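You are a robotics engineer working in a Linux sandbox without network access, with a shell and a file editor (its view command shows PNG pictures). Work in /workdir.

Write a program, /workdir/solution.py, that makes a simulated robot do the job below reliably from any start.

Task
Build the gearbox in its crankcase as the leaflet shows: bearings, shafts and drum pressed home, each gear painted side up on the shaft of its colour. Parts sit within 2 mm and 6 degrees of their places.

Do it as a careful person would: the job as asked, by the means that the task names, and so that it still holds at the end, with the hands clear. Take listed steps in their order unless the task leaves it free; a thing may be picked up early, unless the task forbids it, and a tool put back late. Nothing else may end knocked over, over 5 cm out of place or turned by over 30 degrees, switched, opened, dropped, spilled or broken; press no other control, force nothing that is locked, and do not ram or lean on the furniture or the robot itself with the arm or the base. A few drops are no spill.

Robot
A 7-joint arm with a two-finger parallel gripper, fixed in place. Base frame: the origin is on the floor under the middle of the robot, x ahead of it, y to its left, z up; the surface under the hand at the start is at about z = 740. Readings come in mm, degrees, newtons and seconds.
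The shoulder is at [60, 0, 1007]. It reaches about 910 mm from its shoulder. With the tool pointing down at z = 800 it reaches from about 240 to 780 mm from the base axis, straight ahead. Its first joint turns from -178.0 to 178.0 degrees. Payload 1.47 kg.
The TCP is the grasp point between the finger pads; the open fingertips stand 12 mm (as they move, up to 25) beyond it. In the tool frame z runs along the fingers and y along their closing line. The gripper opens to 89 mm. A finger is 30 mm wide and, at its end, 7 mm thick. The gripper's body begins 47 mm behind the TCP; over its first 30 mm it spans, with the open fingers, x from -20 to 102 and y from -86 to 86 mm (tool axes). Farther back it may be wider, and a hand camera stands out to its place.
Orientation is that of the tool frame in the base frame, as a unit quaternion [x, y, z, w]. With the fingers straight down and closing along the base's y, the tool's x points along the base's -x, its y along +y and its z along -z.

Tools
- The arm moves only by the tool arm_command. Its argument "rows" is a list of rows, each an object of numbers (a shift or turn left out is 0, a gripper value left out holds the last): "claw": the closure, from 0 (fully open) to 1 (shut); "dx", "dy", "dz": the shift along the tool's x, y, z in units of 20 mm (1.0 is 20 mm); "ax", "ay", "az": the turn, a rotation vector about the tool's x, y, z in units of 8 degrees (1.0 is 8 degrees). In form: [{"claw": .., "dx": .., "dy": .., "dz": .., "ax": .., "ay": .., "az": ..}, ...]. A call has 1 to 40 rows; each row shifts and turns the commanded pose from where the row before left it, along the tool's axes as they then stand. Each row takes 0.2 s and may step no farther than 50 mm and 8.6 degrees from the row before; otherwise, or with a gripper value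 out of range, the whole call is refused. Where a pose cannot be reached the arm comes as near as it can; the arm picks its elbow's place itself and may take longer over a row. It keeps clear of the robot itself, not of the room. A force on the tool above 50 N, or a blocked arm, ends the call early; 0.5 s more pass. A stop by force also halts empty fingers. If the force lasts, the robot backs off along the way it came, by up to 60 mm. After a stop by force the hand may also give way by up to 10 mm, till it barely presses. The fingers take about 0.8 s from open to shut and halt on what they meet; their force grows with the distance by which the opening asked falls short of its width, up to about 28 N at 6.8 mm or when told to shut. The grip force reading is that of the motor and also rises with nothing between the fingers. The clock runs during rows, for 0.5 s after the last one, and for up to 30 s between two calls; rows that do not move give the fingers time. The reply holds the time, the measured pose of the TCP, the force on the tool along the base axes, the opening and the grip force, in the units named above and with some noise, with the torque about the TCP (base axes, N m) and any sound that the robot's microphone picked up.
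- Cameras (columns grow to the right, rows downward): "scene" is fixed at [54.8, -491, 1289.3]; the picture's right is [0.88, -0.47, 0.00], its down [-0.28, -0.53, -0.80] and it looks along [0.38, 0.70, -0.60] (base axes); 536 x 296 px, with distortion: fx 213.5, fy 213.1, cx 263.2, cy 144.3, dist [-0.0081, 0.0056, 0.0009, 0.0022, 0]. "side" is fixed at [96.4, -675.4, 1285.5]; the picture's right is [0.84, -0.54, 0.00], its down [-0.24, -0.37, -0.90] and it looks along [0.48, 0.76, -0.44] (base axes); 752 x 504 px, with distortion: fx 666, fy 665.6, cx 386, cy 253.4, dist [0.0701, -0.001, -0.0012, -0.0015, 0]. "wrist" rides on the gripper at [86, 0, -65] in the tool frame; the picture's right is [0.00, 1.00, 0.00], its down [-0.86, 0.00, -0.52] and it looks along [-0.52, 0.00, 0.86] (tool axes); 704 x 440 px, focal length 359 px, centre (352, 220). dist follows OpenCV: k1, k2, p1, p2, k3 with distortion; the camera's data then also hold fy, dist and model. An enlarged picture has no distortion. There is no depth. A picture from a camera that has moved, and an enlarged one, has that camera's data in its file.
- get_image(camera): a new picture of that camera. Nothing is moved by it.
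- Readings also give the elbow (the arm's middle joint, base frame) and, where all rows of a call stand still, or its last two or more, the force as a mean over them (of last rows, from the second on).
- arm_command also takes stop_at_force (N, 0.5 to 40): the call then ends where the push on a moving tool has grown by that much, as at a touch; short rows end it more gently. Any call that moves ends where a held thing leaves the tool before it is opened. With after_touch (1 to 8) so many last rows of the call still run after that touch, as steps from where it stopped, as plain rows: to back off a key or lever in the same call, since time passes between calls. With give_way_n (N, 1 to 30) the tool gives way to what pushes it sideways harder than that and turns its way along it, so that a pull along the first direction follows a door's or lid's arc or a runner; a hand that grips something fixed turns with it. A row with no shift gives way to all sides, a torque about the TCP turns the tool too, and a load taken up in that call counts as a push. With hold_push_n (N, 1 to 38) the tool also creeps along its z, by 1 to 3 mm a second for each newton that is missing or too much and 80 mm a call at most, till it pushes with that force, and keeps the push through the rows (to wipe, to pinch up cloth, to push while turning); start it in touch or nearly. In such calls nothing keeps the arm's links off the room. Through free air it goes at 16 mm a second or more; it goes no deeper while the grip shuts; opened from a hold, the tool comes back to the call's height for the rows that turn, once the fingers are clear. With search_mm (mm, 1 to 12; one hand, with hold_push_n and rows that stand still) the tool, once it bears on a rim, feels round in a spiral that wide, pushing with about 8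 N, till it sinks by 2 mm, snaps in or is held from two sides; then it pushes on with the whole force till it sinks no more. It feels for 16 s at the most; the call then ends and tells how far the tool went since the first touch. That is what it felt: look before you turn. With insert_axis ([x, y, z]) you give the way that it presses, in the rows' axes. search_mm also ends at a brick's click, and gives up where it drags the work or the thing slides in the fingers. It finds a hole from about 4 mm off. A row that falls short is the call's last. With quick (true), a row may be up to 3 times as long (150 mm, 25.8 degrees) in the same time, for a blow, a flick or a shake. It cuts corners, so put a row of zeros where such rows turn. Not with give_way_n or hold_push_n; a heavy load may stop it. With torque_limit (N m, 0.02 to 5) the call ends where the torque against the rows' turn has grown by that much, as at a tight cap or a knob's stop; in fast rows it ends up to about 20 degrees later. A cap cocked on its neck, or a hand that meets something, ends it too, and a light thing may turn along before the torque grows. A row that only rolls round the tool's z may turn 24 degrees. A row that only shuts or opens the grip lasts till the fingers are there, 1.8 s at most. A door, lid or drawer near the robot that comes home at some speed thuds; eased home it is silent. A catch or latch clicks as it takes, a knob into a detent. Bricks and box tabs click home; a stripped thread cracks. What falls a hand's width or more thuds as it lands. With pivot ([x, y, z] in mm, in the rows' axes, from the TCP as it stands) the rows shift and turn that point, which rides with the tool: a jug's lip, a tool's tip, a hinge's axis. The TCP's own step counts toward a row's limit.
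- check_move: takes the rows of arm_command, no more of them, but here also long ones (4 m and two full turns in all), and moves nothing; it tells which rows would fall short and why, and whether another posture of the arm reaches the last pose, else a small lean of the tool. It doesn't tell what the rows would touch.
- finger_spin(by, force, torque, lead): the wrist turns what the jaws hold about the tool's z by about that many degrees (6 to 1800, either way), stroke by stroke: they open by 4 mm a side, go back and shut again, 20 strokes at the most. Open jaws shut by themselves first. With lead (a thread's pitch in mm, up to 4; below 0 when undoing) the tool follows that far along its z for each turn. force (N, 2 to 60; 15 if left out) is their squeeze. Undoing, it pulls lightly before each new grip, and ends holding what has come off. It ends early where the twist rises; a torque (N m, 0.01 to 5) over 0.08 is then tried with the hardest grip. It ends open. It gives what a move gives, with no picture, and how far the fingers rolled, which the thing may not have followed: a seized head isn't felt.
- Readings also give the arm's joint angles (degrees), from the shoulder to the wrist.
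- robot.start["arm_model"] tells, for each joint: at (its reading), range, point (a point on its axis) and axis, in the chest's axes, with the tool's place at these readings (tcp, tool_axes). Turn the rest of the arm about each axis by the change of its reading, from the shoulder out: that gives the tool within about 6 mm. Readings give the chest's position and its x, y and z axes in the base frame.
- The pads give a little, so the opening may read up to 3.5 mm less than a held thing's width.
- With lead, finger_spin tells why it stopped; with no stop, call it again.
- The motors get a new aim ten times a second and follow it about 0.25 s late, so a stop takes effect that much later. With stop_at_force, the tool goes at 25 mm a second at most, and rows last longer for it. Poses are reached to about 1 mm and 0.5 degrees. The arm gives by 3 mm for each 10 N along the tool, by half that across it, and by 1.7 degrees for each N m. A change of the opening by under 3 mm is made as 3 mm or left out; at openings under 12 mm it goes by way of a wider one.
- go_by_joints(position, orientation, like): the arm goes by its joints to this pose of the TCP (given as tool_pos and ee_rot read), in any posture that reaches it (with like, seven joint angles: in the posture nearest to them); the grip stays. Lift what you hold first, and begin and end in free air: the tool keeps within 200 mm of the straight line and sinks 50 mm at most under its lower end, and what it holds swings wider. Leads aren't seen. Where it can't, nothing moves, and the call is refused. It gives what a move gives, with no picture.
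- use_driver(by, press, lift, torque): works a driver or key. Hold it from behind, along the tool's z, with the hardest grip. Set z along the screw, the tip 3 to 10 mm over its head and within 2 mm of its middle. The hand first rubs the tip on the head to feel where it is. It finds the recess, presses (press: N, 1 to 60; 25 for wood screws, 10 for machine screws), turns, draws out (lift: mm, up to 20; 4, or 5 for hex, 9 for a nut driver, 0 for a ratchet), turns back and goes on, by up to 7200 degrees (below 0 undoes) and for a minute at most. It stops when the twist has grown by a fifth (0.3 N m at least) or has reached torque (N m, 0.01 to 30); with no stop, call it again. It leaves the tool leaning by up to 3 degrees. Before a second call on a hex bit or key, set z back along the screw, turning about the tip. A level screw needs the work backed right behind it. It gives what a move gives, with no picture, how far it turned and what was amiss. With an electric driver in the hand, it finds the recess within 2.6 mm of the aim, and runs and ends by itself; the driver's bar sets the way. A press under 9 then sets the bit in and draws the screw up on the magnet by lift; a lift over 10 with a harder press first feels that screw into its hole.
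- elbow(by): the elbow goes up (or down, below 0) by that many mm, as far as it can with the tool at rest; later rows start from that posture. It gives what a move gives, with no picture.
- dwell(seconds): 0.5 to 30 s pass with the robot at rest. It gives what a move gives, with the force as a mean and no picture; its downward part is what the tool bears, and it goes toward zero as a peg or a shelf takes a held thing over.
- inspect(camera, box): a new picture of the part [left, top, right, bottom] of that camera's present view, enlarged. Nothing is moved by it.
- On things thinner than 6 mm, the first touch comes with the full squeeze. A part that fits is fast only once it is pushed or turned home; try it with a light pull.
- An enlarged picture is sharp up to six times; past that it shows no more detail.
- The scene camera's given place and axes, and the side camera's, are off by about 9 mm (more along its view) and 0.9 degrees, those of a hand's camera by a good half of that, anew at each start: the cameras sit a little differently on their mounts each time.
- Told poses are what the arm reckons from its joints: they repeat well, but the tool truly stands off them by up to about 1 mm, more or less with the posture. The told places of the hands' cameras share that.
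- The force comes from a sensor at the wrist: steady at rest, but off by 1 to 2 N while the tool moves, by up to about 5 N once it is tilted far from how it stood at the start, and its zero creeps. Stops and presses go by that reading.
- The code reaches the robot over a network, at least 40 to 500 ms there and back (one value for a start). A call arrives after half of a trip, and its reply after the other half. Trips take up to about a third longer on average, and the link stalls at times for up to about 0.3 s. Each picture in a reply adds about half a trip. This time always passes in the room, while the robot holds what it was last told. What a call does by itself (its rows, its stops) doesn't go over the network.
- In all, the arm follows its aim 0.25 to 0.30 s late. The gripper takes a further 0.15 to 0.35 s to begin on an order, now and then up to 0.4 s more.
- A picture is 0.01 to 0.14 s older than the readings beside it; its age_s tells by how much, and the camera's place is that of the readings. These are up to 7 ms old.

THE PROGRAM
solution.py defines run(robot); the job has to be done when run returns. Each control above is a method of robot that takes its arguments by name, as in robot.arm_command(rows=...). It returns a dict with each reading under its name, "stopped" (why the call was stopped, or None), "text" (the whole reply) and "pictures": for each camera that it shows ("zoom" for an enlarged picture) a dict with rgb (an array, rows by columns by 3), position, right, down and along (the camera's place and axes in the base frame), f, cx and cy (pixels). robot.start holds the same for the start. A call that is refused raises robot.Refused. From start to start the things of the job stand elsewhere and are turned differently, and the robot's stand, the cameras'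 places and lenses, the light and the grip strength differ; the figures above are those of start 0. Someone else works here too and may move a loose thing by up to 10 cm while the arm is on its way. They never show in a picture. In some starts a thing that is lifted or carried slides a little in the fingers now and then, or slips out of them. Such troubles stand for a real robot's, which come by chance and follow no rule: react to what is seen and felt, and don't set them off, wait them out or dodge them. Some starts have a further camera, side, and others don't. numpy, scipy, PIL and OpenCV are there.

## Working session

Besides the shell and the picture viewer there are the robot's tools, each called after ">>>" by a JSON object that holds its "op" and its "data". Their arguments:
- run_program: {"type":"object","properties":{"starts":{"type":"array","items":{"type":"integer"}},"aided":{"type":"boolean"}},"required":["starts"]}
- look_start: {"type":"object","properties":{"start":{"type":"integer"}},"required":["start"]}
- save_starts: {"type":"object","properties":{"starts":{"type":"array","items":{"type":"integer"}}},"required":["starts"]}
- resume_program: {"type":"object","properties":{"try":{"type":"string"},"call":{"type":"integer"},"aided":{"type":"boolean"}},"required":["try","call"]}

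Start 0 reads:
time_s: 0.0
tool_pos: [427.2, 157.7, 1051.0]
ee_rot: [0.001, 1.0, 0.001, 0.0]
ft_force: [0.0, 0.0, 0.0]
moment: [0.0, 0.0, 0.0]
grip_width: 88.8
grasp_force: 0.0
joint angles: [92.0, -31.1, -54.2, 117.9, -25.0, 82.3, -134.2]
elbow: [106.8, -123.9, 1274.0]
chest position: [0.0, -0.1, 1006.9]
chest axes: [[1.0, -0.0004, 0.0], [0.0004, 1.0, 0.0], [0.0, 0.0, 1.0]]
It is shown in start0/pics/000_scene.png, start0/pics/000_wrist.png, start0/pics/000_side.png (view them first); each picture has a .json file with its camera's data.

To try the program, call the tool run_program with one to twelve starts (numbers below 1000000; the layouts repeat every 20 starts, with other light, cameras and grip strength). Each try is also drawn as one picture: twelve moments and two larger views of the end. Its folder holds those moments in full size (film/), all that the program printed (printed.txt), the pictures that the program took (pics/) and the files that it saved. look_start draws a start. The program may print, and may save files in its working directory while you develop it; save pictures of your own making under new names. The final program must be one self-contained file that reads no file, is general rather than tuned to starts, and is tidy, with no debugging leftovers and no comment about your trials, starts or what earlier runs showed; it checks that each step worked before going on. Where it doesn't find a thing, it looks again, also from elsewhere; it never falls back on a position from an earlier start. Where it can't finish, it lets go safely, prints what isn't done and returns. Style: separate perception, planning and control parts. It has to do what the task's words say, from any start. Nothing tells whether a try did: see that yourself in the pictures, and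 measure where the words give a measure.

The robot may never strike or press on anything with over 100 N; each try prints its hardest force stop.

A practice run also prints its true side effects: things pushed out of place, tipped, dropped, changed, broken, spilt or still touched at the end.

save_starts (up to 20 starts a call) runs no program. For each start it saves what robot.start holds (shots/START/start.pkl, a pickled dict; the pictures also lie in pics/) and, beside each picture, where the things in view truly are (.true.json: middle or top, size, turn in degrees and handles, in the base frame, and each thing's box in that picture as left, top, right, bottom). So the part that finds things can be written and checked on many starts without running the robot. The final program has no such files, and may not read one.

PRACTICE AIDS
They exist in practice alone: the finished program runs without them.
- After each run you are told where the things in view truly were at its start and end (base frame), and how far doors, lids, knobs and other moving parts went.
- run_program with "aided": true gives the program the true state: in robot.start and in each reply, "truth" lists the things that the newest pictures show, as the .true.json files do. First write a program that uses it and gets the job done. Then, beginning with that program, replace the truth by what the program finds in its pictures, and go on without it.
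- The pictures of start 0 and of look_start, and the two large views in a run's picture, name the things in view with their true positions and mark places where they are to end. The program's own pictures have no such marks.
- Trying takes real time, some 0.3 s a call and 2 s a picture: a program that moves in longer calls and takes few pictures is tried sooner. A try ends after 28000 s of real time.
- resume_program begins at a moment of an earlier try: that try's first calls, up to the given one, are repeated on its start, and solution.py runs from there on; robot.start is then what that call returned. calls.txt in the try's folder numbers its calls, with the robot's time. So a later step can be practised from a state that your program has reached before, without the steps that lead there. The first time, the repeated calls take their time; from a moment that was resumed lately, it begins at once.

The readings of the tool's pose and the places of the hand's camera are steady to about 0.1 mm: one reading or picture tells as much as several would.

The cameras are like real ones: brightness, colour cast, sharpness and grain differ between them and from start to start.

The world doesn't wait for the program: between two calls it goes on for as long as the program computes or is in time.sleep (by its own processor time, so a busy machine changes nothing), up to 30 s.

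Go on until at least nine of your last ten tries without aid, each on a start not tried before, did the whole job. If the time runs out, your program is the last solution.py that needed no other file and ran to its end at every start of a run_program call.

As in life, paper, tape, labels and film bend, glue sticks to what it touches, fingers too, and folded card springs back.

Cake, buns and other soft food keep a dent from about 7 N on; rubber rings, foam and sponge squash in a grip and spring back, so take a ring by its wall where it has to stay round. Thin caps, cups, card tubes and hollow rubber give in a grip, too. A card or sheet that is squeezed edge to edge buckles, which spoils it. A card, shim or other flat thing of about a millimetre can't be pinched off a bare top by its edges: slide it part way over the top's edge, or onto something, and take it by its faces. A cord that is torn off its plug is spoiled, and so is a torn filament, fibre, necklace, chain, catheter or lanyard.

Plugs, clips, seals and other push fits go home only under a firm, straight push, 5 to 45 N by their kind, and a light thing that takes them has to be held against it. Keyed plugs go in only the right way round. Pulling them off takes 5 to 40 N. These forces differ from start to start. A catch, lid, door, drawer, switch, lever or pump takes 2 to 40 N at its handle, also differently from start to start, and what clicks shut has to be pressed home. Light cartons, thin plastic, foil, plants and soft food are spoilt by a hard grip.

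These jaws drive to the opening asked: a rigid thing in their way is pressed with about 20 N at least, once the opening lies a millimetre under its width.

```bash
cd /workdir; ls -laR . | head -50; nproc; free -g; python3 -c "import numpy, scipy, cv2, PIL; print(numpy.__version__, scipy.__version__, cv2.__version__, PIL.__version__)"; python3 --version
```

```text
.:
total 16
drwxr-xr-x  4 agent agent 4096 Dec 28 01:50 .
drwxr-xr-x 22 root  root  4096 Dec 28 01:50 ..
drwxr-xr-x  2 agent agent 4096 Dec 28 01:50 pics
drwxr-xr-x  3 agent agent 4096 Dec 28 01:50 start0

./pics:
total 8
drwxr-xr-x 2 agent agent 4096 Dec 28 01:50 .
drwxr-xr-x 4 agent agent 4096 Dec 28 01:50 ..

./start0:
total 12
drwxr-xr-x 3 agent agent 4096 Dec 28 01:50 .
drwxr-xr-x 4 agent agent 4096 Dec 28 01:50 ..
drwxr-xr-x 2 agent agent 4096 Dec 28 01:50 pics

./start0/pics:
total 1304
drwxr-xr-x 2 agent agent   4096 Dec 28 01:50 .
drwxr-xr-x 3 agent agent   4096 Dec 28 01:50 ..
-rw-r--r-- 1 agent agent    274 Jan  1  1970 000_scene.json
-rw-r--r-- 1 agent agent 264902 Jan  1  1970 000_scene.png
-rw-r--r-- 1 agent agent    275 Jan  1  1970 000_side.json
-rw-r--r-- 1 agent agent 583171 Jan  1  1970 000_side.png
-rw-r--r-- 1 agent agent    192 Jan  1  1970 000_wrist.json
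-rw-r--r-- 1 agent agent 459987 Jan  1  1970 000_wrist.png
2
               total        used        free      shared  buff/cache   available
Mem:               3           0           3           0           0           3
Swap:              0           0           0
2.3.5 1.16.1 4.12.0 12.3.0
Python 3.13.15
```

View /workdir/start0/pics/000_scene.png

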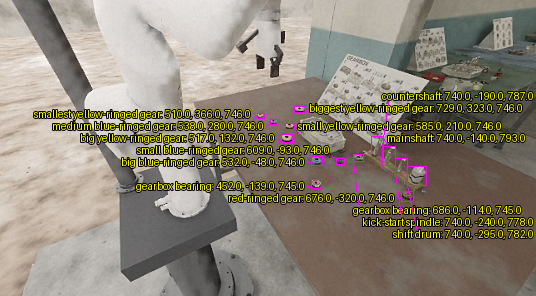

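View /workdir/start0/pics/000_wrist.png

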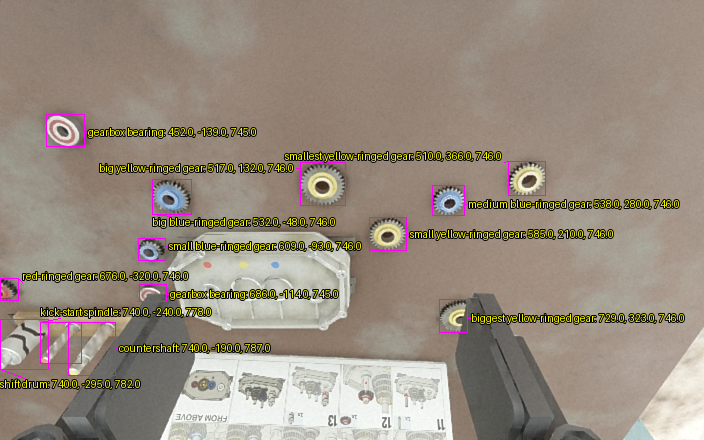

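View /workdir/start0/pics/000_side.png

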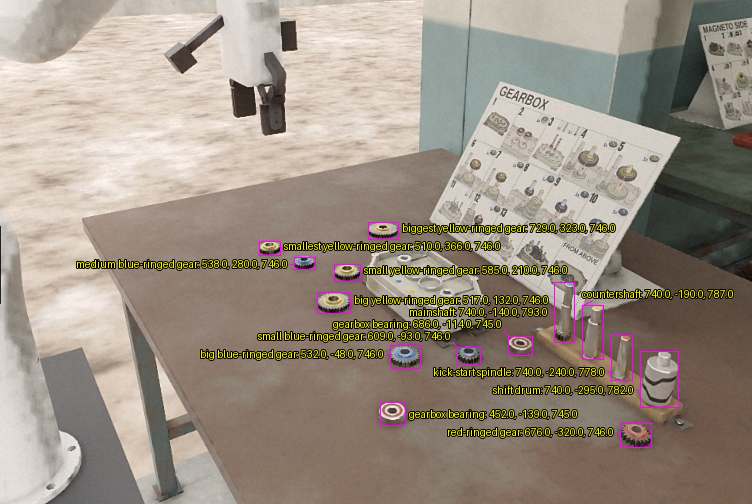

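>>> {"op": "save_starts", "data": {"starts": [0,1,2,3,4,5,6,7,8,9,10,11,12,13,14,15,16,17,18,19]}}

```text
shots/0: start.pkl, pics/000_scene.true.json, pics/000_wrist.true.json, pics/000_side.true.json
shots/1: start.pkl, pics/000_scene.true.json, pics/000_wrist.true.json, pics/000_side.true.json
shots/2: start.pkl, pics/000_scene.true.json, pics/000_wrist.true.json, pics/000_side.true.json
shots/3: start.pkl, pics/000_scene.true.json, pics/000_wrist.true.json, pics/000_side.true.json
shots/4: start.pkl, pics/000_scene.true.json, pics/000_wrist.true.json, pics/000_side.true.json
shots/5: start.pkl, pics/000_scene.true.json, pics/000_wrist.true.json, pics/000_side.true.json
shots/6: start.pkl, pics/000_scene.true.json, pics/000_wrist.true.json, pics/000_side.true.json
shots/7: start.pkl, pics/000_scene.true.json, pics/000_wrist.true.json, pics/000_side.true.json
shots/8: start.pkl, pics/000_scene.true.json, pics/000_wrist.true.json, pics/000_side.true.json
shots/9: start.pkl, pics/000_scene.true.json, pics/000_wrist.true.json, pics/000_side.true.json
shots/10: start.pkl, pics/000_scene.true.json, pics/000_wrist.true.json, pics/000_side.true.json
shots/11: start.pkl, pics/000_scene.true.json, pics/000_wrist.true.json, pics/000_side.true.json
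shots/12: start.pkl, pics/000_scene.true.json, pics/000_wrist.true.json, pics/000_side.true.json
shots/13: start.pkl, pics/000_scene.true.json, pics/000_wrist.true.json, pics/000_side.true.json
shots/14: start.pkl, pics/000_scene.true.json, pics/000_wrist.true.json, pics/000_side.true.json
shots/15: start.pkl, pics/000_scene.true.json, pics/000_wrist.true.json, pics/000_side.true.json
shots/16: start.pkl, pics/000_scene.true.json, pics/000_wrist.true.json, pics/000_side.true.json
shots/17: start.pkl, pics/000_scene.true.json, pics/000_wrist.true.json, pics/000_side.true.json
shots/18: start.pkl, pics/000_scene.true.json, pics/000_wrist.true.json, pics/000_side.true.json
shots/19: start.pkl, pics/000_scene.true.json, pics/000_wrist.true.json, pics/000_side.true.json
```

```bash
cd /workdir; cat start0/pics/*.json; ls -R shots | head -40
```

```text
{"position": [54.8, -491.0, 1289.3], "right": [0.8813, -0.4725, 0.0], "down": [-0.2844, -0.5305, -0.7986], "along": [0.3773, 0.7038, -0.6019], "f": 213.5, "cx": 263.2, "cy": 144.3, "fy": 213.1, "dist": [-0.0081, 0.0056, 0.0009, 0.0022, 0], "model": "radial", "age_s": 0.044}{"position": [96.4, -675.4, 1285.5], "right": [0.8438, -0.5367, 0.0], "down": [-0.2377, -0.3737, -0.8966], "along": [0.4811, 0.7565, -0.4429], "f": 666.0, "cx": 386.0, "cy": 253.4, "fy": 665.6, "dist": [0.0701, -0.001, -0.0012, -0.0015, 0], "model": "radial", "age_s": 0.032}{"position": [341.7, 157.1, 1116.2], "right": [0.0027, 1.0, 0.002], "down": [0.8555, -0.0033, 0.5178], "along": [0.5178, 0.0003, -0.8555], "f": 358.8, "cx": 352.0, "cy": 220.0, "age_s": 0.046}shots:
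0
1
10
11
12
13
14
15
16
17
18
19
2
3
4
5
6
7
8
9

shots/0:
pics
start.pkl

shots/0/pics:
000_scene.json
000_scene.png
000_scene.true.json
000_side.json
000_side.png
000_side.true.json
000_wrist.json
000_wrist.png
000_wrist.true.json

shots/1:
pics
start.pkl
```

```bash
cd /workdir; cat shots/0/pics/000_side.true.json; echo; python3 -c "
import pickle
s=pickle.load(open('shots/0/start.pkl','rb'))
for k,v in s.items():
    if k=='pictures':
        for c,p in v.items(): print(c,{kk:(vv if kk!='rgb' else vv.shape) for kk,vv in p.items()})
    else: print(k,':',v)
"
```

```text
{"time_s": 0.0, "things": [{"name": "biggest yellow-ringed gear", "centre": [729.0, 323.0, 746.0], "size": [55.0, 55.0, 12.0], "yaw": -121.0, "tilt": 0, "foot_top_z": [740.0, 752.0], "box": [368, 222, 398, 239]}, {"name": "big yellow-ringed gear", "centre": [517.0, 132.0, 746.0], "size": [48.0, 48.0, 12.0], "yaw": -128.0, "tilt": 0, "foot_top_z": [740.0, 752.0], "box": [317, 292, 350, 313]}, {"name": "small yellow-ringed gear", "centre": [585.0, 210.0, 746.0], "size": [42.0, 42.0, 12.0], "yaw": -95.0, "tilt": 0, "foot_top_z": [740.0, 752.0], "box": [334, 264, 360, 281]}, {"name": "smallest yellow-ringed gear", "centre": [510.0, 366.0, 746.0], "size": [36.0, 36.0, 12.0], "yaw": -124.0, "tilt": 0, "foot_top_z": [740.0, 752.0], "box": [259, 241, 280, 255]}, {"name": "small blue-ringed gear", "centre": [609.0, -93.0, 746.0], "size": [27.0, 27.0, 12.0], "yaw": -81.0, "tilt": 0, "foot_top_z": [740.0, 752.0], "box": [457, 347, 480, 364]}, {"name": "medium blue-ringed gear", "centre": [538.0, 280.0, 746.0], "size": [33.0, 33.0, 12.0], "yaw": -55.0, "tilt": 0, "foot_top_z": [740.0, 752.0], "box": [294, 257, 315, 269]}, {"name": "big blue-ringed gear", "centre": [532.0, -48.0, 746.0], "size": [39.0, 39.0, 12.0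], "yaw": -76.0, "tilt": 0, "foot_top_z": [740.0, 752.0], "box": [390, 345, 420, 368]}, {"name": "red-ringed gear", "centre": [676.0, -320.0, 746.0], "size": [30.0, 30.0, 12.0], "yaw": -88.0, "tilt": 0, "foot_top_z": [740.0, 752.0], "box": [620, 423, 651, 447]}, {"name": "gearbox bearing", "centre": [686.0, -114.0, 745.0], "size": [32.0, 32.0, 10.0], "yaw": -112.0, "tilt": 0, "foot_top_z": [740.0, 750.0], "box": [508, 336, 532, 355]}, {"name": "gearbox bearing", "centre": [452.0, -139.0, 745.0], "size": [32.0, 32.0, 10.0], "yaw": -71.0, "tilt": 0, "foot_top_z": [740.0, 750.0], "box": [380, 402, 405, 425]}, {"name": "mainshaft", "centre": [740.0, -140.0, 793.0], "size": [19.0, 19.0, 97.0], "yaw": -90.0, "tilt": 0, "foot_top_z": [744.0, 842.0], "box": [554, 282, 574, 342]}, {"name": "countershaft", "centre": [740.0, -190.0, 787.0], "size": [20.0, 20.0, 85.0], "yaw": -90.0, "tilt": 0, "foot_top_z": [744.0, 830.0], "box": [582, 305, 603, 359]}, {"name": "kick-start spindle", "centre": [740.0, -240.0, 778.0], "size": [20.0, 20.0, 68.0], "yaw": -90.0, "tilt": 0, "foot_top_z": [744.0, 812.0], "box": [611, 335, 632, 380]}, {"name": "shift drum", "centre": [740.0, -295.0, 782.0], "size": [34.0, 33.0, 76.0], "yaw": -90.0, "tilt": 0, "foot_top_z": [744.0, 820.0], "box": [640, 351, 678, 407]}]}
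stopped : None
text : time_s: 0.0
tool_pos: [427.2, 157.7, 1051.0]
ee_rot: [0.001, 1.0, 0.001, 0.0]
ft_force: [0.0, 0.0, 0.0]
moment: [0.0, 0.0, 0.0]
grip_width: 88.8
grasp_force: 0.0
joint angles: [92.0, -31.1, -54.2, 117.9, -25.0, 82.3, -134.2]
elbow: [106.8, -123.9, 1274.0]
chest position: [0.0, -0.1, 1006.9]
chest axes: [[1.0, -0.0004, 0.0], [0.0004, 1.0, 0.0], [0.0, 0.0, 1.0]]
time_s : 0.0
tool_pos : [427.2, 157.7, 1051.0]
ee_rot : [0.001, 1.0, 0.001, 0.0]
ft_force : [0.0, 0.0, 0.0]
moment : [0.0, 0.0, 0.0]
grip_width : 88.8
grasp_force : 0.0
joint angles : [92.0, -31.1, -54.2, 117.9, -25.0, 82.3, -134.2]
elbow : [106.8, -123.9, 1274.0]
chest position : [0.0, -0.1, 1006.9]
chest axes : [[1.0, -0.0004, 0.0], [0.0004, 1.0, 0.0], [0.0, 0.0, 1.0]]
scene {'position': array([  54.8, -491. , 1289.3]), 'right': array([ 0.8813, -0.4725,  0.    ]), 'down': array([-0.2844, -0.5305, -0.7986]), 'along': array([ 0.3773,  0.7038, -0.6019]), 'f': 213.5, 'cx': 263.2, 'cy': 144.3, 'fy': 213.1, 'dist': array([-0.0081,  0.0056,  0.0009,  0.0022,  0.    ]), 'model': 'radial', 'age_s': 0.044, 'rgb': (296, 536, 3)}
wrist {'position': array([ 341.7,  157.1, 1116.2]), 'right': array([0.0027, 1.    , 0.002 ]), 'down': array([ 0.8555, -0.0033,  0.5178]), 'along': array([ 5.178e-01,  3.000e-04, -8.555e-01]), 'f': 358.8, 'cx': 352.0, 'cy': 220.0, 'age_s': 0.046, 'rgb': (440, 704, 3)}
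side {'position': array([  96.4, -675.4, 1285.5]), 'right': array([ 0.8438, -0.5367,  0.    ]), 'down': array([-0.2377, -0.3737, -0.8966]), 'along': array([ 0.4811,  0.7565, -0.4429]), 'f': 666.0, 'cx': 386.0, 'cy': 253.4, 'fy': 665.6, 'dist': array([ 0.0701, -0.001 , -0.0012, -0.0015,  0.    ]), 'model': 'radial', 'age_s': 0.032, 'rgb': (504, 752, 3)}
arm_model : {'at': [92.0, -31.12, -54.19, 117.89, -24.97, 82.29, -134.24], 'range': [[-175.0, 175.0], [-116.0, 118.0], [-175.0, 175.0], [-3.0, 181.0], [-175.0, 175.0], [-95.0, 178.0], [-175.0, 175.0]], 'point': [[60.0, 0.0, 0.0], [60.0, 0.0, 0.0], [65.3, -151.4, 250.8], [106.9, -123.6, 266.7], [374.1, 103.0, 290.7], [374.1, 103.0, 290.7], [427.2, 157.5, 193.8]], 'axis': [[0.0, 0.0, 1.0], [-0.9994, -0.0349, 0.0], [0.018, -0.5166, 0.856], [-0.6089, 0.6734, 0.4192], [0.6925, 0.7091, -0.1332], [-0.7153, 0.6988, 0.001], [0.0, 0.0014, -1.0]], 'slides': [False, False, False, False, False, False, False], 'tcp': [427.2, 157.8, 44.0], 'tool_axes': [[-1.0, 0.0015, 0.0], [0.0015, 1.0, 0.0014], [0.0, 0.0014, -1.0]]}
```

View /workdir/shots/0/pics/000_side.png

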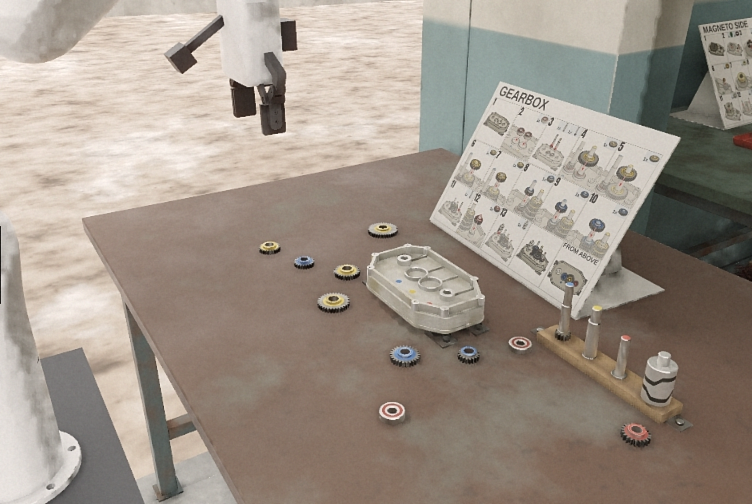

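View /workdir/shots/0/pics/000_wrist.png

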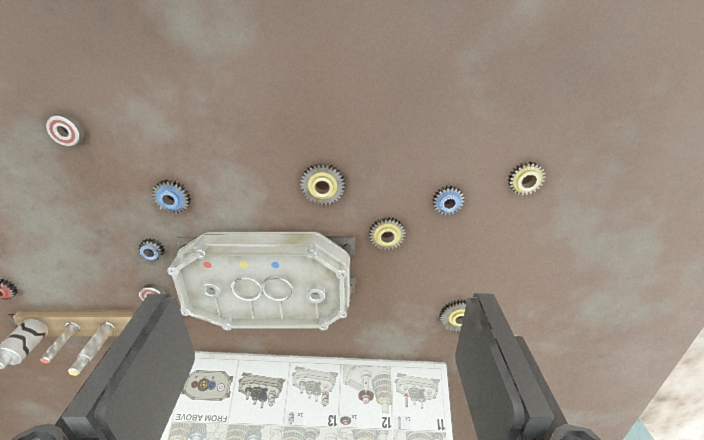

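```bash
cd /workdir; mkdir -p tmp; python3 -c "
import pickle, json, glob, numpy as np, cv2
for i in range(20):
    s=pickle.load(open(f'shots/{i}/start.pkl','rb'))
    T={}
    for f in glob.glob(f'shots/{i}/pics/*.true.json'):
        for t in json.load(open(f))['things']:
            T[(t['name'],tuple(t['centre']))]=t
    print('START',i,list(s['pictures']), s['tool_pos'], s['ee_rot'], s['joint angles'], s['chest position'], {c:(p['rgb'].shape,p['f']) for c,p in s['pictures'].items()})
    for k,t in sorted(T.items()): print('   ',t['name'],t['centre'],t['size'],t['yaw'],t['tilt'],t['foot_top_z'])
" > tmp/layouts.txt; grep START tmp/layouts.txt; sed -n 1,80p tmp/layouts.txt
python3 -c "
import cv2, numpy as np
for k in range(2):
    ims=[cv2.resize(cv2.imread(f'/workdir/shots/{i}/pics/000_wrist.png'),(704,440)) for i in range(k*10,k*10+10)]
    ims+= [ims[0]*0]*2
    cv2.imwrite(f'/workdir/tmp/w{k}.png',np.vstack([np.hstack(ims[j*3:j*3+3]) for j in range(4)]))
"
```

```text
START 0 ['scene', 'wrist', 'side'] [427.2, 157.7, 1051.0] [0.001, 1.0, 0.001, 0.0] [92.0, -31.1, -54.2, 117.9, -25.0, 82.3, -134.2] [0.0, -0.1, 1006.9] {'scene': ((296, 536, 3), 213.5), 'wrist': ((440, 704, 3), 358.8), 'side': ((504, 752, 3), 666.0)}
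START 1 ['scene', 'wrist', 'side'] [490.0, -212.0, 1000.7] [0.0, 1.0, 0.0, 0.0] [-21.5, 0.7, -4.8, 110.5, 0.1, 68.8, 153.7] [0.0, 0.1, 1006.9] {'scene': ((296, 536, 3), 202.1), 'wrist': ((440, 704, 3), 358.8), 'side': ((504, 752, 3), 666.0)}
START 2 ['scene', 'wrist', 'side'] [367.3, -281.7, 1092.1] [0.001, 1.0, 0.0, 0.0] [-33.6, -12.0, -7.8, 109.0, -1.6, 82.9, 139.1] [0.2, 0.2, 1007.1] {'scene': ((296, 536, 3), 255.8), 'wrist': ((440, 704, 3), 358.8), 'side': ((504, 752, 3), 666.0)}
START 3 ['scene', 'wrist', 'side'] [375.1, 112.8, 1107.0] [0.0, 1.0, 0.0, 0.0] [68.8, -35.1, -33.6, 118.9, -18.6, 91.5, -140.2] [-0.2, 0.2, 1007.0] {'scene': ((296, 536, 3), 199.8), 'wrist': ((440, 704, 3), 358.8), 'side': ((504, 752, 3), 601.0)}
START 4 ['scene', 'wrist', 'side'] [386.6, 154.0, 1008.0] [0.001, 1.0, 0.0, 0.0] [70.2, -29.3, -37.5, 131.6, -18.1, 73.3, -138.1] [0.1, -0.0, 1007.0] {'scene': ((296, 536, 3), 188.0), 'wrist': ((440, 704, 3), 358.8), 'side': ((504, 752, 3), 657.4)}
START 5 ['scene', 'wrist', 'side'] [357.2, -294.1, 1100.8] [0.001, 1.0, 0.0, 0.0] [-30.6, -11.7, -12.4, 107.1, -2.5, 84.3, 137.6] [0.1, 0.2, 1007.0] {'scene': ((296, 536, 3), 251.7), 'wrist': ((440, 704, 3), 358.8), 'side': ((504, 752, 3), 608.8)}
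START 6 ['scene', 'wrist', 'side'] [409.5, 341.7, 1053.6] [0.001, 1.0, 0.001, 0.0] [42.6, 1.8, 1.8, 100.6, 0.0, 77.6, -135.5] [-0.1, -0.1, 1007.0] {'scene': ((296, 536, 3), 193.1), 'wrist': ((440, 704, 3), 358.8), 'side': ((504, 752, 3), 666.0)}
START 7 ['scene', 'wrist', 'side'] [368.6, 136.4, 1108.3] [0.0, 1.0, 0.0, 0.0] [69.6, -33.3, -31.9, 118.4, -16.8, 90.8, -138.1] [0.0, -0.0, 1007.1] {'scene': ((296, 536, 3), 208.8), 'wrist': ((440, 704, 3), 358.8), 'side': ((504, 752, 3), 624.5)}
START 8 ['scene', 'wrist', 'side'] [390.1, -129.8, 1062.4] [0.001, 1.0, 0.0, 0.0] [-92.6, -45.0, 48.6, 122.5, 32.1, 90.8, 126.7] [0.0, -0.1, 1007.1] {'scene': ((296, 536, 3), 226.9), 'wrist': ((440, 704, 3), 358.8), 'side': ((504, 752, 3), 666.0)}
START 9 ['scene', 'wrist', 'side'] [462.4, -23.8, 1005.6] [0.0, 1.0, 0.0, 0.0] [71.1, -34.9, -60.5, 123.5, -30.7, 77.4, -157.0] [0.1, 0.1, 1006.8] {'scene': ((296, 536, 3), 169.2), 'wrist': ((440, 704, 3), 358.8), 'side': ((504, 752, 3), 666.0)}
START 10 ['scene', 'wrist', 'side'] [428.2, -318.7, 1066.0] [0.001, 1.0, 0.001, -0.001] [-41.2, 1.6, 0.4, 98.9, 0.0, 79.7, 139.2] [0.1, -0.1, 1007.1] {'scene': ((296, 536, 3), 164.0), 'wrist': ((440, 704, 3), 358.8), 'side': ((504, 752, 3), 551.3)}
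START 11 ['scene', 'wrist', 'side'] [384.1, -286.3, 1068.7] [0.0, 1.0, 0.0, 0.0] [-34.4, -9.2, -6.4, 110.1, -1.0, 79.0, 139.4] [0.2, -0.1, 1007.0] {'scene': ((296, 536, 3), 216.9), 'wrist': ((440, 704, 3), 358.8), 'side': ((504, 752, 3), 666.0)}
START 12 ['scene', 'wrist', 'side'] [417.6, -80.7, 1051.3] [-0.001, 1.0, 0.0, 0.0] [-34.3, -23.2, 17.7, 124.7, 7.1, 77.6, 160.5] [-0.1, 0.0, 1007.0] {'scene': ((296, 536, 3), 198.5), 'wrist': ((440, 704, 3), 358.8), 'side': ((504, 752, 3), 643.7)}
START 13 ['scene', 'wrist', 'side'] [465.0, -38.4, 1071.3] [0.0, 1.0, 0.0, 0.001] [79.4, -42.2, -59.6, 112.0, -35.4, 92.1, -153.7] [-0.1, -0.1, 1006.9] {'scene': ((296, 536, 3), 217.2), 'wrist': ((440, 704, 3), 358.8), 'side': ((504, 752, 3), 666.0)}
START 14 ['scene', 'wrist', 'side'] [377.8, 305.3, 1070.8] [0.0, 1.0, 0.0, 0.0] [42.9, -7.5, 0.9, 108.1, 0.1, 79.4, -136.2] [0.1, 0.0, 1007.0] {'scene': ((296, 536, 3), 186.5), 'wrist': ((440, 704, 3), 358.8), 'side': ((504, 752, 3), 666.0)}
START 15 ['scene', 'wrist', 'side'] [461.5, -35.8, 1068.1] [0.001, 1.0, 0.0, 0.0] [79.1, -42.8, -59.0, 113.1, -35.7, 91.9, -152.9] [0.2, -0.1, 1007.1] {'scene': ((296, 536, 3), 184.3), 'wrist': ((440, 704, 3), 358.8), 'side': ((504, 752, 3), 666.0)}
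START 16 ['scene', 'wrist', 'side'] [415.6, -336.1, 1076.7] [-0.001, 1.0, -0.001, 0.0] [-74.0, 2.3, 31.4, 96.6, -1.3, 81.4, 137.5] [-0.0, -0.1, 1007.0] {'scene': ((296, 536, 3), 184.7), 'wrist': ((440, 704, 3), 358.8), 'side': ((504, 752, 3), 666.0)}
START 17 ['scene', 'wrist', 'side'] [440.9, -281.6, 1013.2] [0.0, 1.0, 0.0, 0.0] [-34.2, -0.7, -2.2, 110.1, 0.0, 70.6, 143.6] [0.1, -0.2, 1006.8] {'scene': ((296, 536, 3), 223.9), 'wrist': ((440, 704, 3), 358.8), 'side': ((504, 752, 3), 589.1)}
START 18 ['scene', 'wrist', 'side'] [422.6, -188.6, 1063.4] [0.0, 1.0, 0.0, 0.0] [-43.1, -14.1, 13.7, 115.4, 3.4, 78.4, 149.5] [-0.0, -0.3, 1006.9] {'scene': ((296, 536, 3), 255.8), 'wrist': ((440, 704, 3), 358.8), 'side': ((504, 752, 3), 666.0)}
START 19 ['scene', 'wrist', 'side'] [382.8, 134.0, 1020.7] [0.0, 1.0, -0.001, -0.001] [68.7, -32.7, -37.0, 131.4, -19.6, 76.6, -139.0] [0.0, 0.0, 1007.0] {'scene': ((296, 536, 3), 189.4), 'wrist': ((440, 704, 3), 358.8), 'side': ((504, 752, 3), 639.8)}
START 0 ['scene', 'wrist', 'side'] [427.2, 157.7, 1051.0] [0.001, 1.0, 0.001, 0.0] [92.0, -31.1, -54.2, 117.9, -25.0, 82.3, -134.2] [0.0, -0.1, 1006.9] {'scene': ((296, 536, 3), 213.5), 'wrist': ((440, 704, 3), 358.8), 'side': ((504, 752, 3), 666.0)}
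    big blue-ringed gear [532.0, -48.0, 746.0] [39.0, 39.0, 12.0] -76.0 0 [740.0, 752.0]
    big yellow-ringed gear [517.0, 132.0, 746.0] [48.0, 48.0, 12.0] -128.0 0 [740.0, 752.0]
    biggest yellow-ringed gear [729.0, 323.0, 746.0] [55.0, 55.0, 12.0] -121.0 0 [740.0, 752.0]
    countershaft [740.0, -190.0, 787.0] [20.0, 20.0, 85.0] -90.0 0 [744.0, 830.0]
    gearbox bearing [452.0, -139.0, 745.0] [32.0, 32.0, 10.0] -71.0 0 [740.0, 750.0]
    gearbox bearing [686.0, -114.0, 745.0] [32.0, 32.0, 10.0] -112.0 0 [740.0, 750.0]
    kick-start spindle [740.0, -240.0, 778.0] [20.0, 20.0, 68.0] -90.0 0 [744.0, 812.0]
    mainshaft [740.0, -140.0, 793.0] [19.0, 19.0, 97.0] -90.0 0 [744.0, 842.0]
    medium blue-ringed gear [538.0, 280.0, 746.0] [33.0, 33.0, 12.0] -55.0 0 [740.0, 752.0]
    red-ringed gear [676.0, -320.0, 746.0] [30.0, 30.0, 12.0] -88.0 0 [740.0, 752.0]
    shift drum [740.0, -295.0, 782.0] [34.0, 33.0, 76.0] -90.0 0 [744.0, 820.0]
    small blue-ringed gear [609.0, -93.0, 746.0] [27.0, 27.0, 12.0] -81.0 0 [740.0, 752.0]
    small yellow-ringed gear [585.0, 210.0, 746.0] [42.0, 42.0, 12.0] -95.0 0 [740.0, 752.0]
    smallest yellow-ringed gear [510.0, 366.0, 746.0] [36.0, 36.0, 12.0] -124.0 0 [740.0, 752.0]
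START 1 ['scene', 'wrist', 'side'] [490.0, -212.0, 1000.7] [0.0, 1.0, 0.0, 0.0] [-21.5, 0.7, -4.8, 110.5, 0.1, 68.8, 153.7] [0.0, 0.1, 1006.9] {'scene': ((296, 536, 3), 202.1), 'wrist': ((440, 704, 3), 358.8), 'side': ((504, 752, 3), 666.0)}
    big blue-ringed gear [656.0, -99.0, 746.0] [39.0, 39.0, 12.0] -108.0 0 [740.0, 752.0]
    big yellow-ringed gear [538.0, 172.0, 746.0] [48.0, 48.0, 12.0] -69.0 0 [740.0, 752.0]
    biggest yellow-ringed gear [689.0, 371.0, 746.0] [55.0, 55.0, 12.0] -70.0 0 [740.0, 752.0]
    countershaft [740.0, -190.0, 787.0] [20.0, 20.0, 85.0] -90.0 0 [744.0, 830.0]
    gearbox bearing [526.0, -116.0, 745.0] [32.0, 32.0, 10.0] -59.0 0 [740.0, 750.0]
    gearbox bearing [606.0, -233.0, 745.0] [32.0, 32.0, 10.0] -97.0 0 [740.0, 750.0]
    kick-start spindle [740.0, -240.0, 778.0] [20.0, 20.0, 68.0] -90.0 0 [744.0, 812.0]
    mainshaft [740.0, -140.0, 793.0] [19.0, 19.0, 97.0] -90.0 0 [744.0, 842.0]
    medium blue-ringed gear [528.0, 327.0, 746.0] [33.0, 33.0, 12.0] -110.0 0 [740.0, 752.0]
    red-ringed gear [527.0, -192.0, 746.0] [30.0, 30.0, 12.0] -105.0 0 [740.0, 752.0]
    shift drum [740.0, -295.0, 782.0] [34.0, 33.0, 76.0] -90.0 0 [744.0, 820.0]
    small blue-ringed gear [636.0, -168.0, 746.0] [27.0, 27.0, 12.0] -77.0 0 [740.0, 752.0]
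    small yellow-ringed gear [680.0, 266.0, 746.0] [42.0, 42.0, 12.0] -81.0 0 [740.0, 752.0]
    smallest yellow-ringed gear [571.0, 387.0, 746.0] [36.0, 36.0, 12.0] -97.0 0 [740.0, 752.0]
START 2 ['scene', 'wrist', 'side'] [367.3, -281.7, 1092.1] [0.001, 1.0, 0.0, 0.0] [-33.6, -12.0, -7.8, 109.0, -1.6, 82.9, 139.1] [0.2, 0.2, 1007.1] {'scene': ((296, 536, 3), 255.8), 'wrist': ((440, 704, 3), 358.8), 'side': ((504, 752, 3), 666.0)}
    big blue-ringed gear [657.0, -102.0, 746.0] [39.0, 39.0, 12.0] -93.0 0 [740.0, 752.0]
    big yellow-ringed gear [459.0, 119.0, 746.0] [48.0, 48.0, 12.0] -63.0 0 [740.0, 752.0]
    biggest yellow-ringed gear [768.0, 351.0, 746.0] [55.0, 55.0, 12.0] -85.0 0 [740.0, 752.0]
    countershaft [740.0, -190.0, 787.0] [20.0, 20.0, 85.0] -90.0 0 [744.0, 830.0]
    gearbox bearing [478.0, -80.0, 745.0] [32.0, 32.0, 10.0] -62.0 0 [740.0, 750.0]
    gearbox bearing [518.0, -147.0, 745.0] [32.0, 32.0, 10.0] -111.0 0 [740.0, 750.0]
    kick-start spindle [740.0, -240.0, 778.0] [20.0, 20.0, 68.0] -90.0 0 [744.0, 812.0]
    mainshaft [740.0, -140.0, 793.0] [19.0, 19.0, 97.0] -90.0 0 [744.0, 842.0]
    medium blue-ringed gear [666.0, 293.0, 746.0] [33.0, 33.0, 12.0] -74.0 0 [740.0, 752.0]
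    red-ringed gear [546.0, -282.0, 746.0] [30.0, 30.0, 12.0] -73.0 0 [740.0, 752.0]
    shift drum [740.0, -295.0, 782.0] [34.0, 33.0, 76.0] -90.0 0 [744.0, 820.0]
    small blue-ringed gear [582.0, -134.0, 746.0] [27.0, 27.0, 12.0] -84.0 0 [740.0, 752.0]
    small yellow-ringed gear [667.0, 211.0, 746.0] [42.0, 42.0, 12.0] -90.0 0 [740.0, 752.0]
    smallest yellow-ringed gear [530.0, 287.0, 746.0] [36.0, 36.0, 12.0] -100.0 0 [740.0, 752.0]
START 3 ['scene', 'wrist', 'side'] [375.1, 112.8, 1107.0] [0.0, 1.0, 0.0, 0.0] [68.8, -35.1, -33.6, 118.9, -18.6, 91.5, -140.2] [-0.2, 0.2, 1007.0] {'scene': ((296, 536, 3), 199.8), 'wrist': ((440, 704, 3), 358.8), 'side': ((504, 752, 3), 601.0)}
    big blue-ringed gear [670.0, -129.0, 746.0] [39.0, 39.0, 12.0] -88.0 0 [740.0, 752.0]
    big yellow-ringed gear [562.0, 241.0, 746.0] [48.0, 48.0, 12.0] -124.0 0 [740.0, 752.0]
    biggest yellow-ringed gear [816.0, 198.0, 746.0] [55.0, 55.0, 12.0] -86.0 0 [740.0, 752.0]
    countershaft [740.0, -190.0, 787.0] [20.0, 20.0, 85.0] -90.0 0 [744.0, 830.0]
    gearbox bearing [527.0, -70.0, 745.0] [32.0, 32.0, 10.0] -119.0 0 [740.0, 750.0]
    gearbox bearing [590.0, -121.0, 745.0] [32.0, 32.0, 10.0] -65.0 0 [740.0, 750.0]
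    kick-start spindle [740.0, -240.0, 778.0] [20.0, 20.0, 68.0] -90.0 0 [744.0, 812.0]
    mainshaft [740.0, -140.0, 793.0] [19.0, 19.0, 97.0] -90.0 0 [744.0, 842.0]
    medium blue-ringed gear [496.0, 323.0, 746.0] [33.0, 33.0, 12.0] -86.0 0 [740.0, 752.0]
    red-ringed gear [667.0, -316.0, 746.0] [30.0, 30.0, 12.0] -108.0 0 [740.0, 752.0]
    shift drum [740.0, -295.0, 782.0] [34.0, 33.0, 76.0] -90.0 0 [744.0, 820.0]
    small blue-ringed gear [645.0, -181.0, 746.0] [27.0, 27.0, 12.0] -97.0 0 [740.0, 752.0]
    small yellow-ringed gear [707.0, 258.0, 746.0] [42.0, 42.0, 12.0] -70.0 0 [740.0, 752.0]
    smallest yellow-ringed gear [567.0, 424.0, 746.0] [36.0, 36.0, 12.0] -100.0 0 [740.0, 752.0]
START 4 ['scene', 'wrist', 'side'] [386.6, 154.0, 1008.0] [0.001, 1.0, 0.0, 0.0] [70.2, -29.3, -37.5, 131.6, -18.1, 73.3, -138.1] [0.1, -0.0, 1007.0] {'scene': ((296, 536, 3), 188.0), 'wrist': ((440, 704, 3), 358.8), 'side': ((504, 752, 3), 657.4)}
    big blue-ringed gear [532.0, -69.0, 746.0] [39.0, 39.0, 12.0] -113.0 0 [740.0, 752.0]
    big yellow-ringed gear [498.0, 120.0, 746.0] [48.0, 48.0, 12.0] -108.0 0 [740.0, 752.0]
    biggest yellow-ringed gear [702.0, 347.0, 746.0] [55.0, 55.0, 12.0] -76.0 0 [740.0, 752.0]
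    countershaft [740.0, -190.0, 787.0] [20.0, 20.0, 85.0] -90.0 0 [744.0, 830.0]
    gearbox bearing [584.0, -211.0, 745.0] [32.0, 32.0, 10.0] -87.0 0 [740.0, 750.0]
    gearbox bearing [682.0, -106.0, 745.0] [32.0, 32.0, 10.0] -118.0 0 [740.0, 750.0]
    kick-start spindle [740.0, -240.0, 778.0] [20.0, 20.0, 68.0] -90.0 0 [744.0, 812.0]
    mainshaft [740.0, -140.0, 793.0] [19.0, 19.0, 97.0] -90.0 0 [744.0, 842.0]
    medium blue-ringed gear [540.0, 197.0, 746.0] [33.0, 33.0, 12.0] -81.0 0 [740.0, 752.0]
    red-ringed gear [661.0, -318.0, 746.0] [30.0, 30.0, 12.0] -109.0 0 [740.0, 752.0]
    shift drum [740.0, -295.0, 782.0] [34.0, 33.0, 76.0] -90.0 0 [744.0, 820.0]
    small blue-ringed gear [626.0, -158.0, 746.0] [27.0, 27.0, 12.0] -81.0 0 [740.0, 752.0]
    small yellow-ringed gear [618.0, 223.0, 746.0] [42.0, 42.0, 12.0] -105.0 0 [740.0, 752.0]
    smallest yellow-ringed gear [567.0, 437.0, 746.0] [36.0, 36.0, 12.0] -91.0 0 [740.0, 752.0]
START 5 ['scene', 'wrist', 'side'] [357.2, -294.1, 1100.8] [0.001, 1.0, 0.0, 0.0] [-30.6, -11.7, -12.4, 107.1, -2.5, 84.3, 137.6] [0.1, 0.2, 1007.0] {'scene': ((296, 536, 3), 251.7), 'wrist': ((440, 704, 3), 358.8), 'side': ((504, 752, 3), 608.8)}
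    big blue-ringed gear [672.0, -108.0, 746.0] [39.0, 39.0, 12.0] -102.0 0 [740.0, 752.0]
    big yellow-ringed gear [513.0, 129.0, 746.0] [48.0, 48.0, 12.0] -99.0 0 [740.0, 752.0]
    biggest yellow-ringed gear [682.0, 309.0, 746.0] [55.0, 55.0, 12.0] -108.0 0 [740.0, 752.0]
    countershaft [740.0, -190.0, 787.0] [20.0, 20.0, 85.0] -90.0 0 [744.0, 830.0]
```

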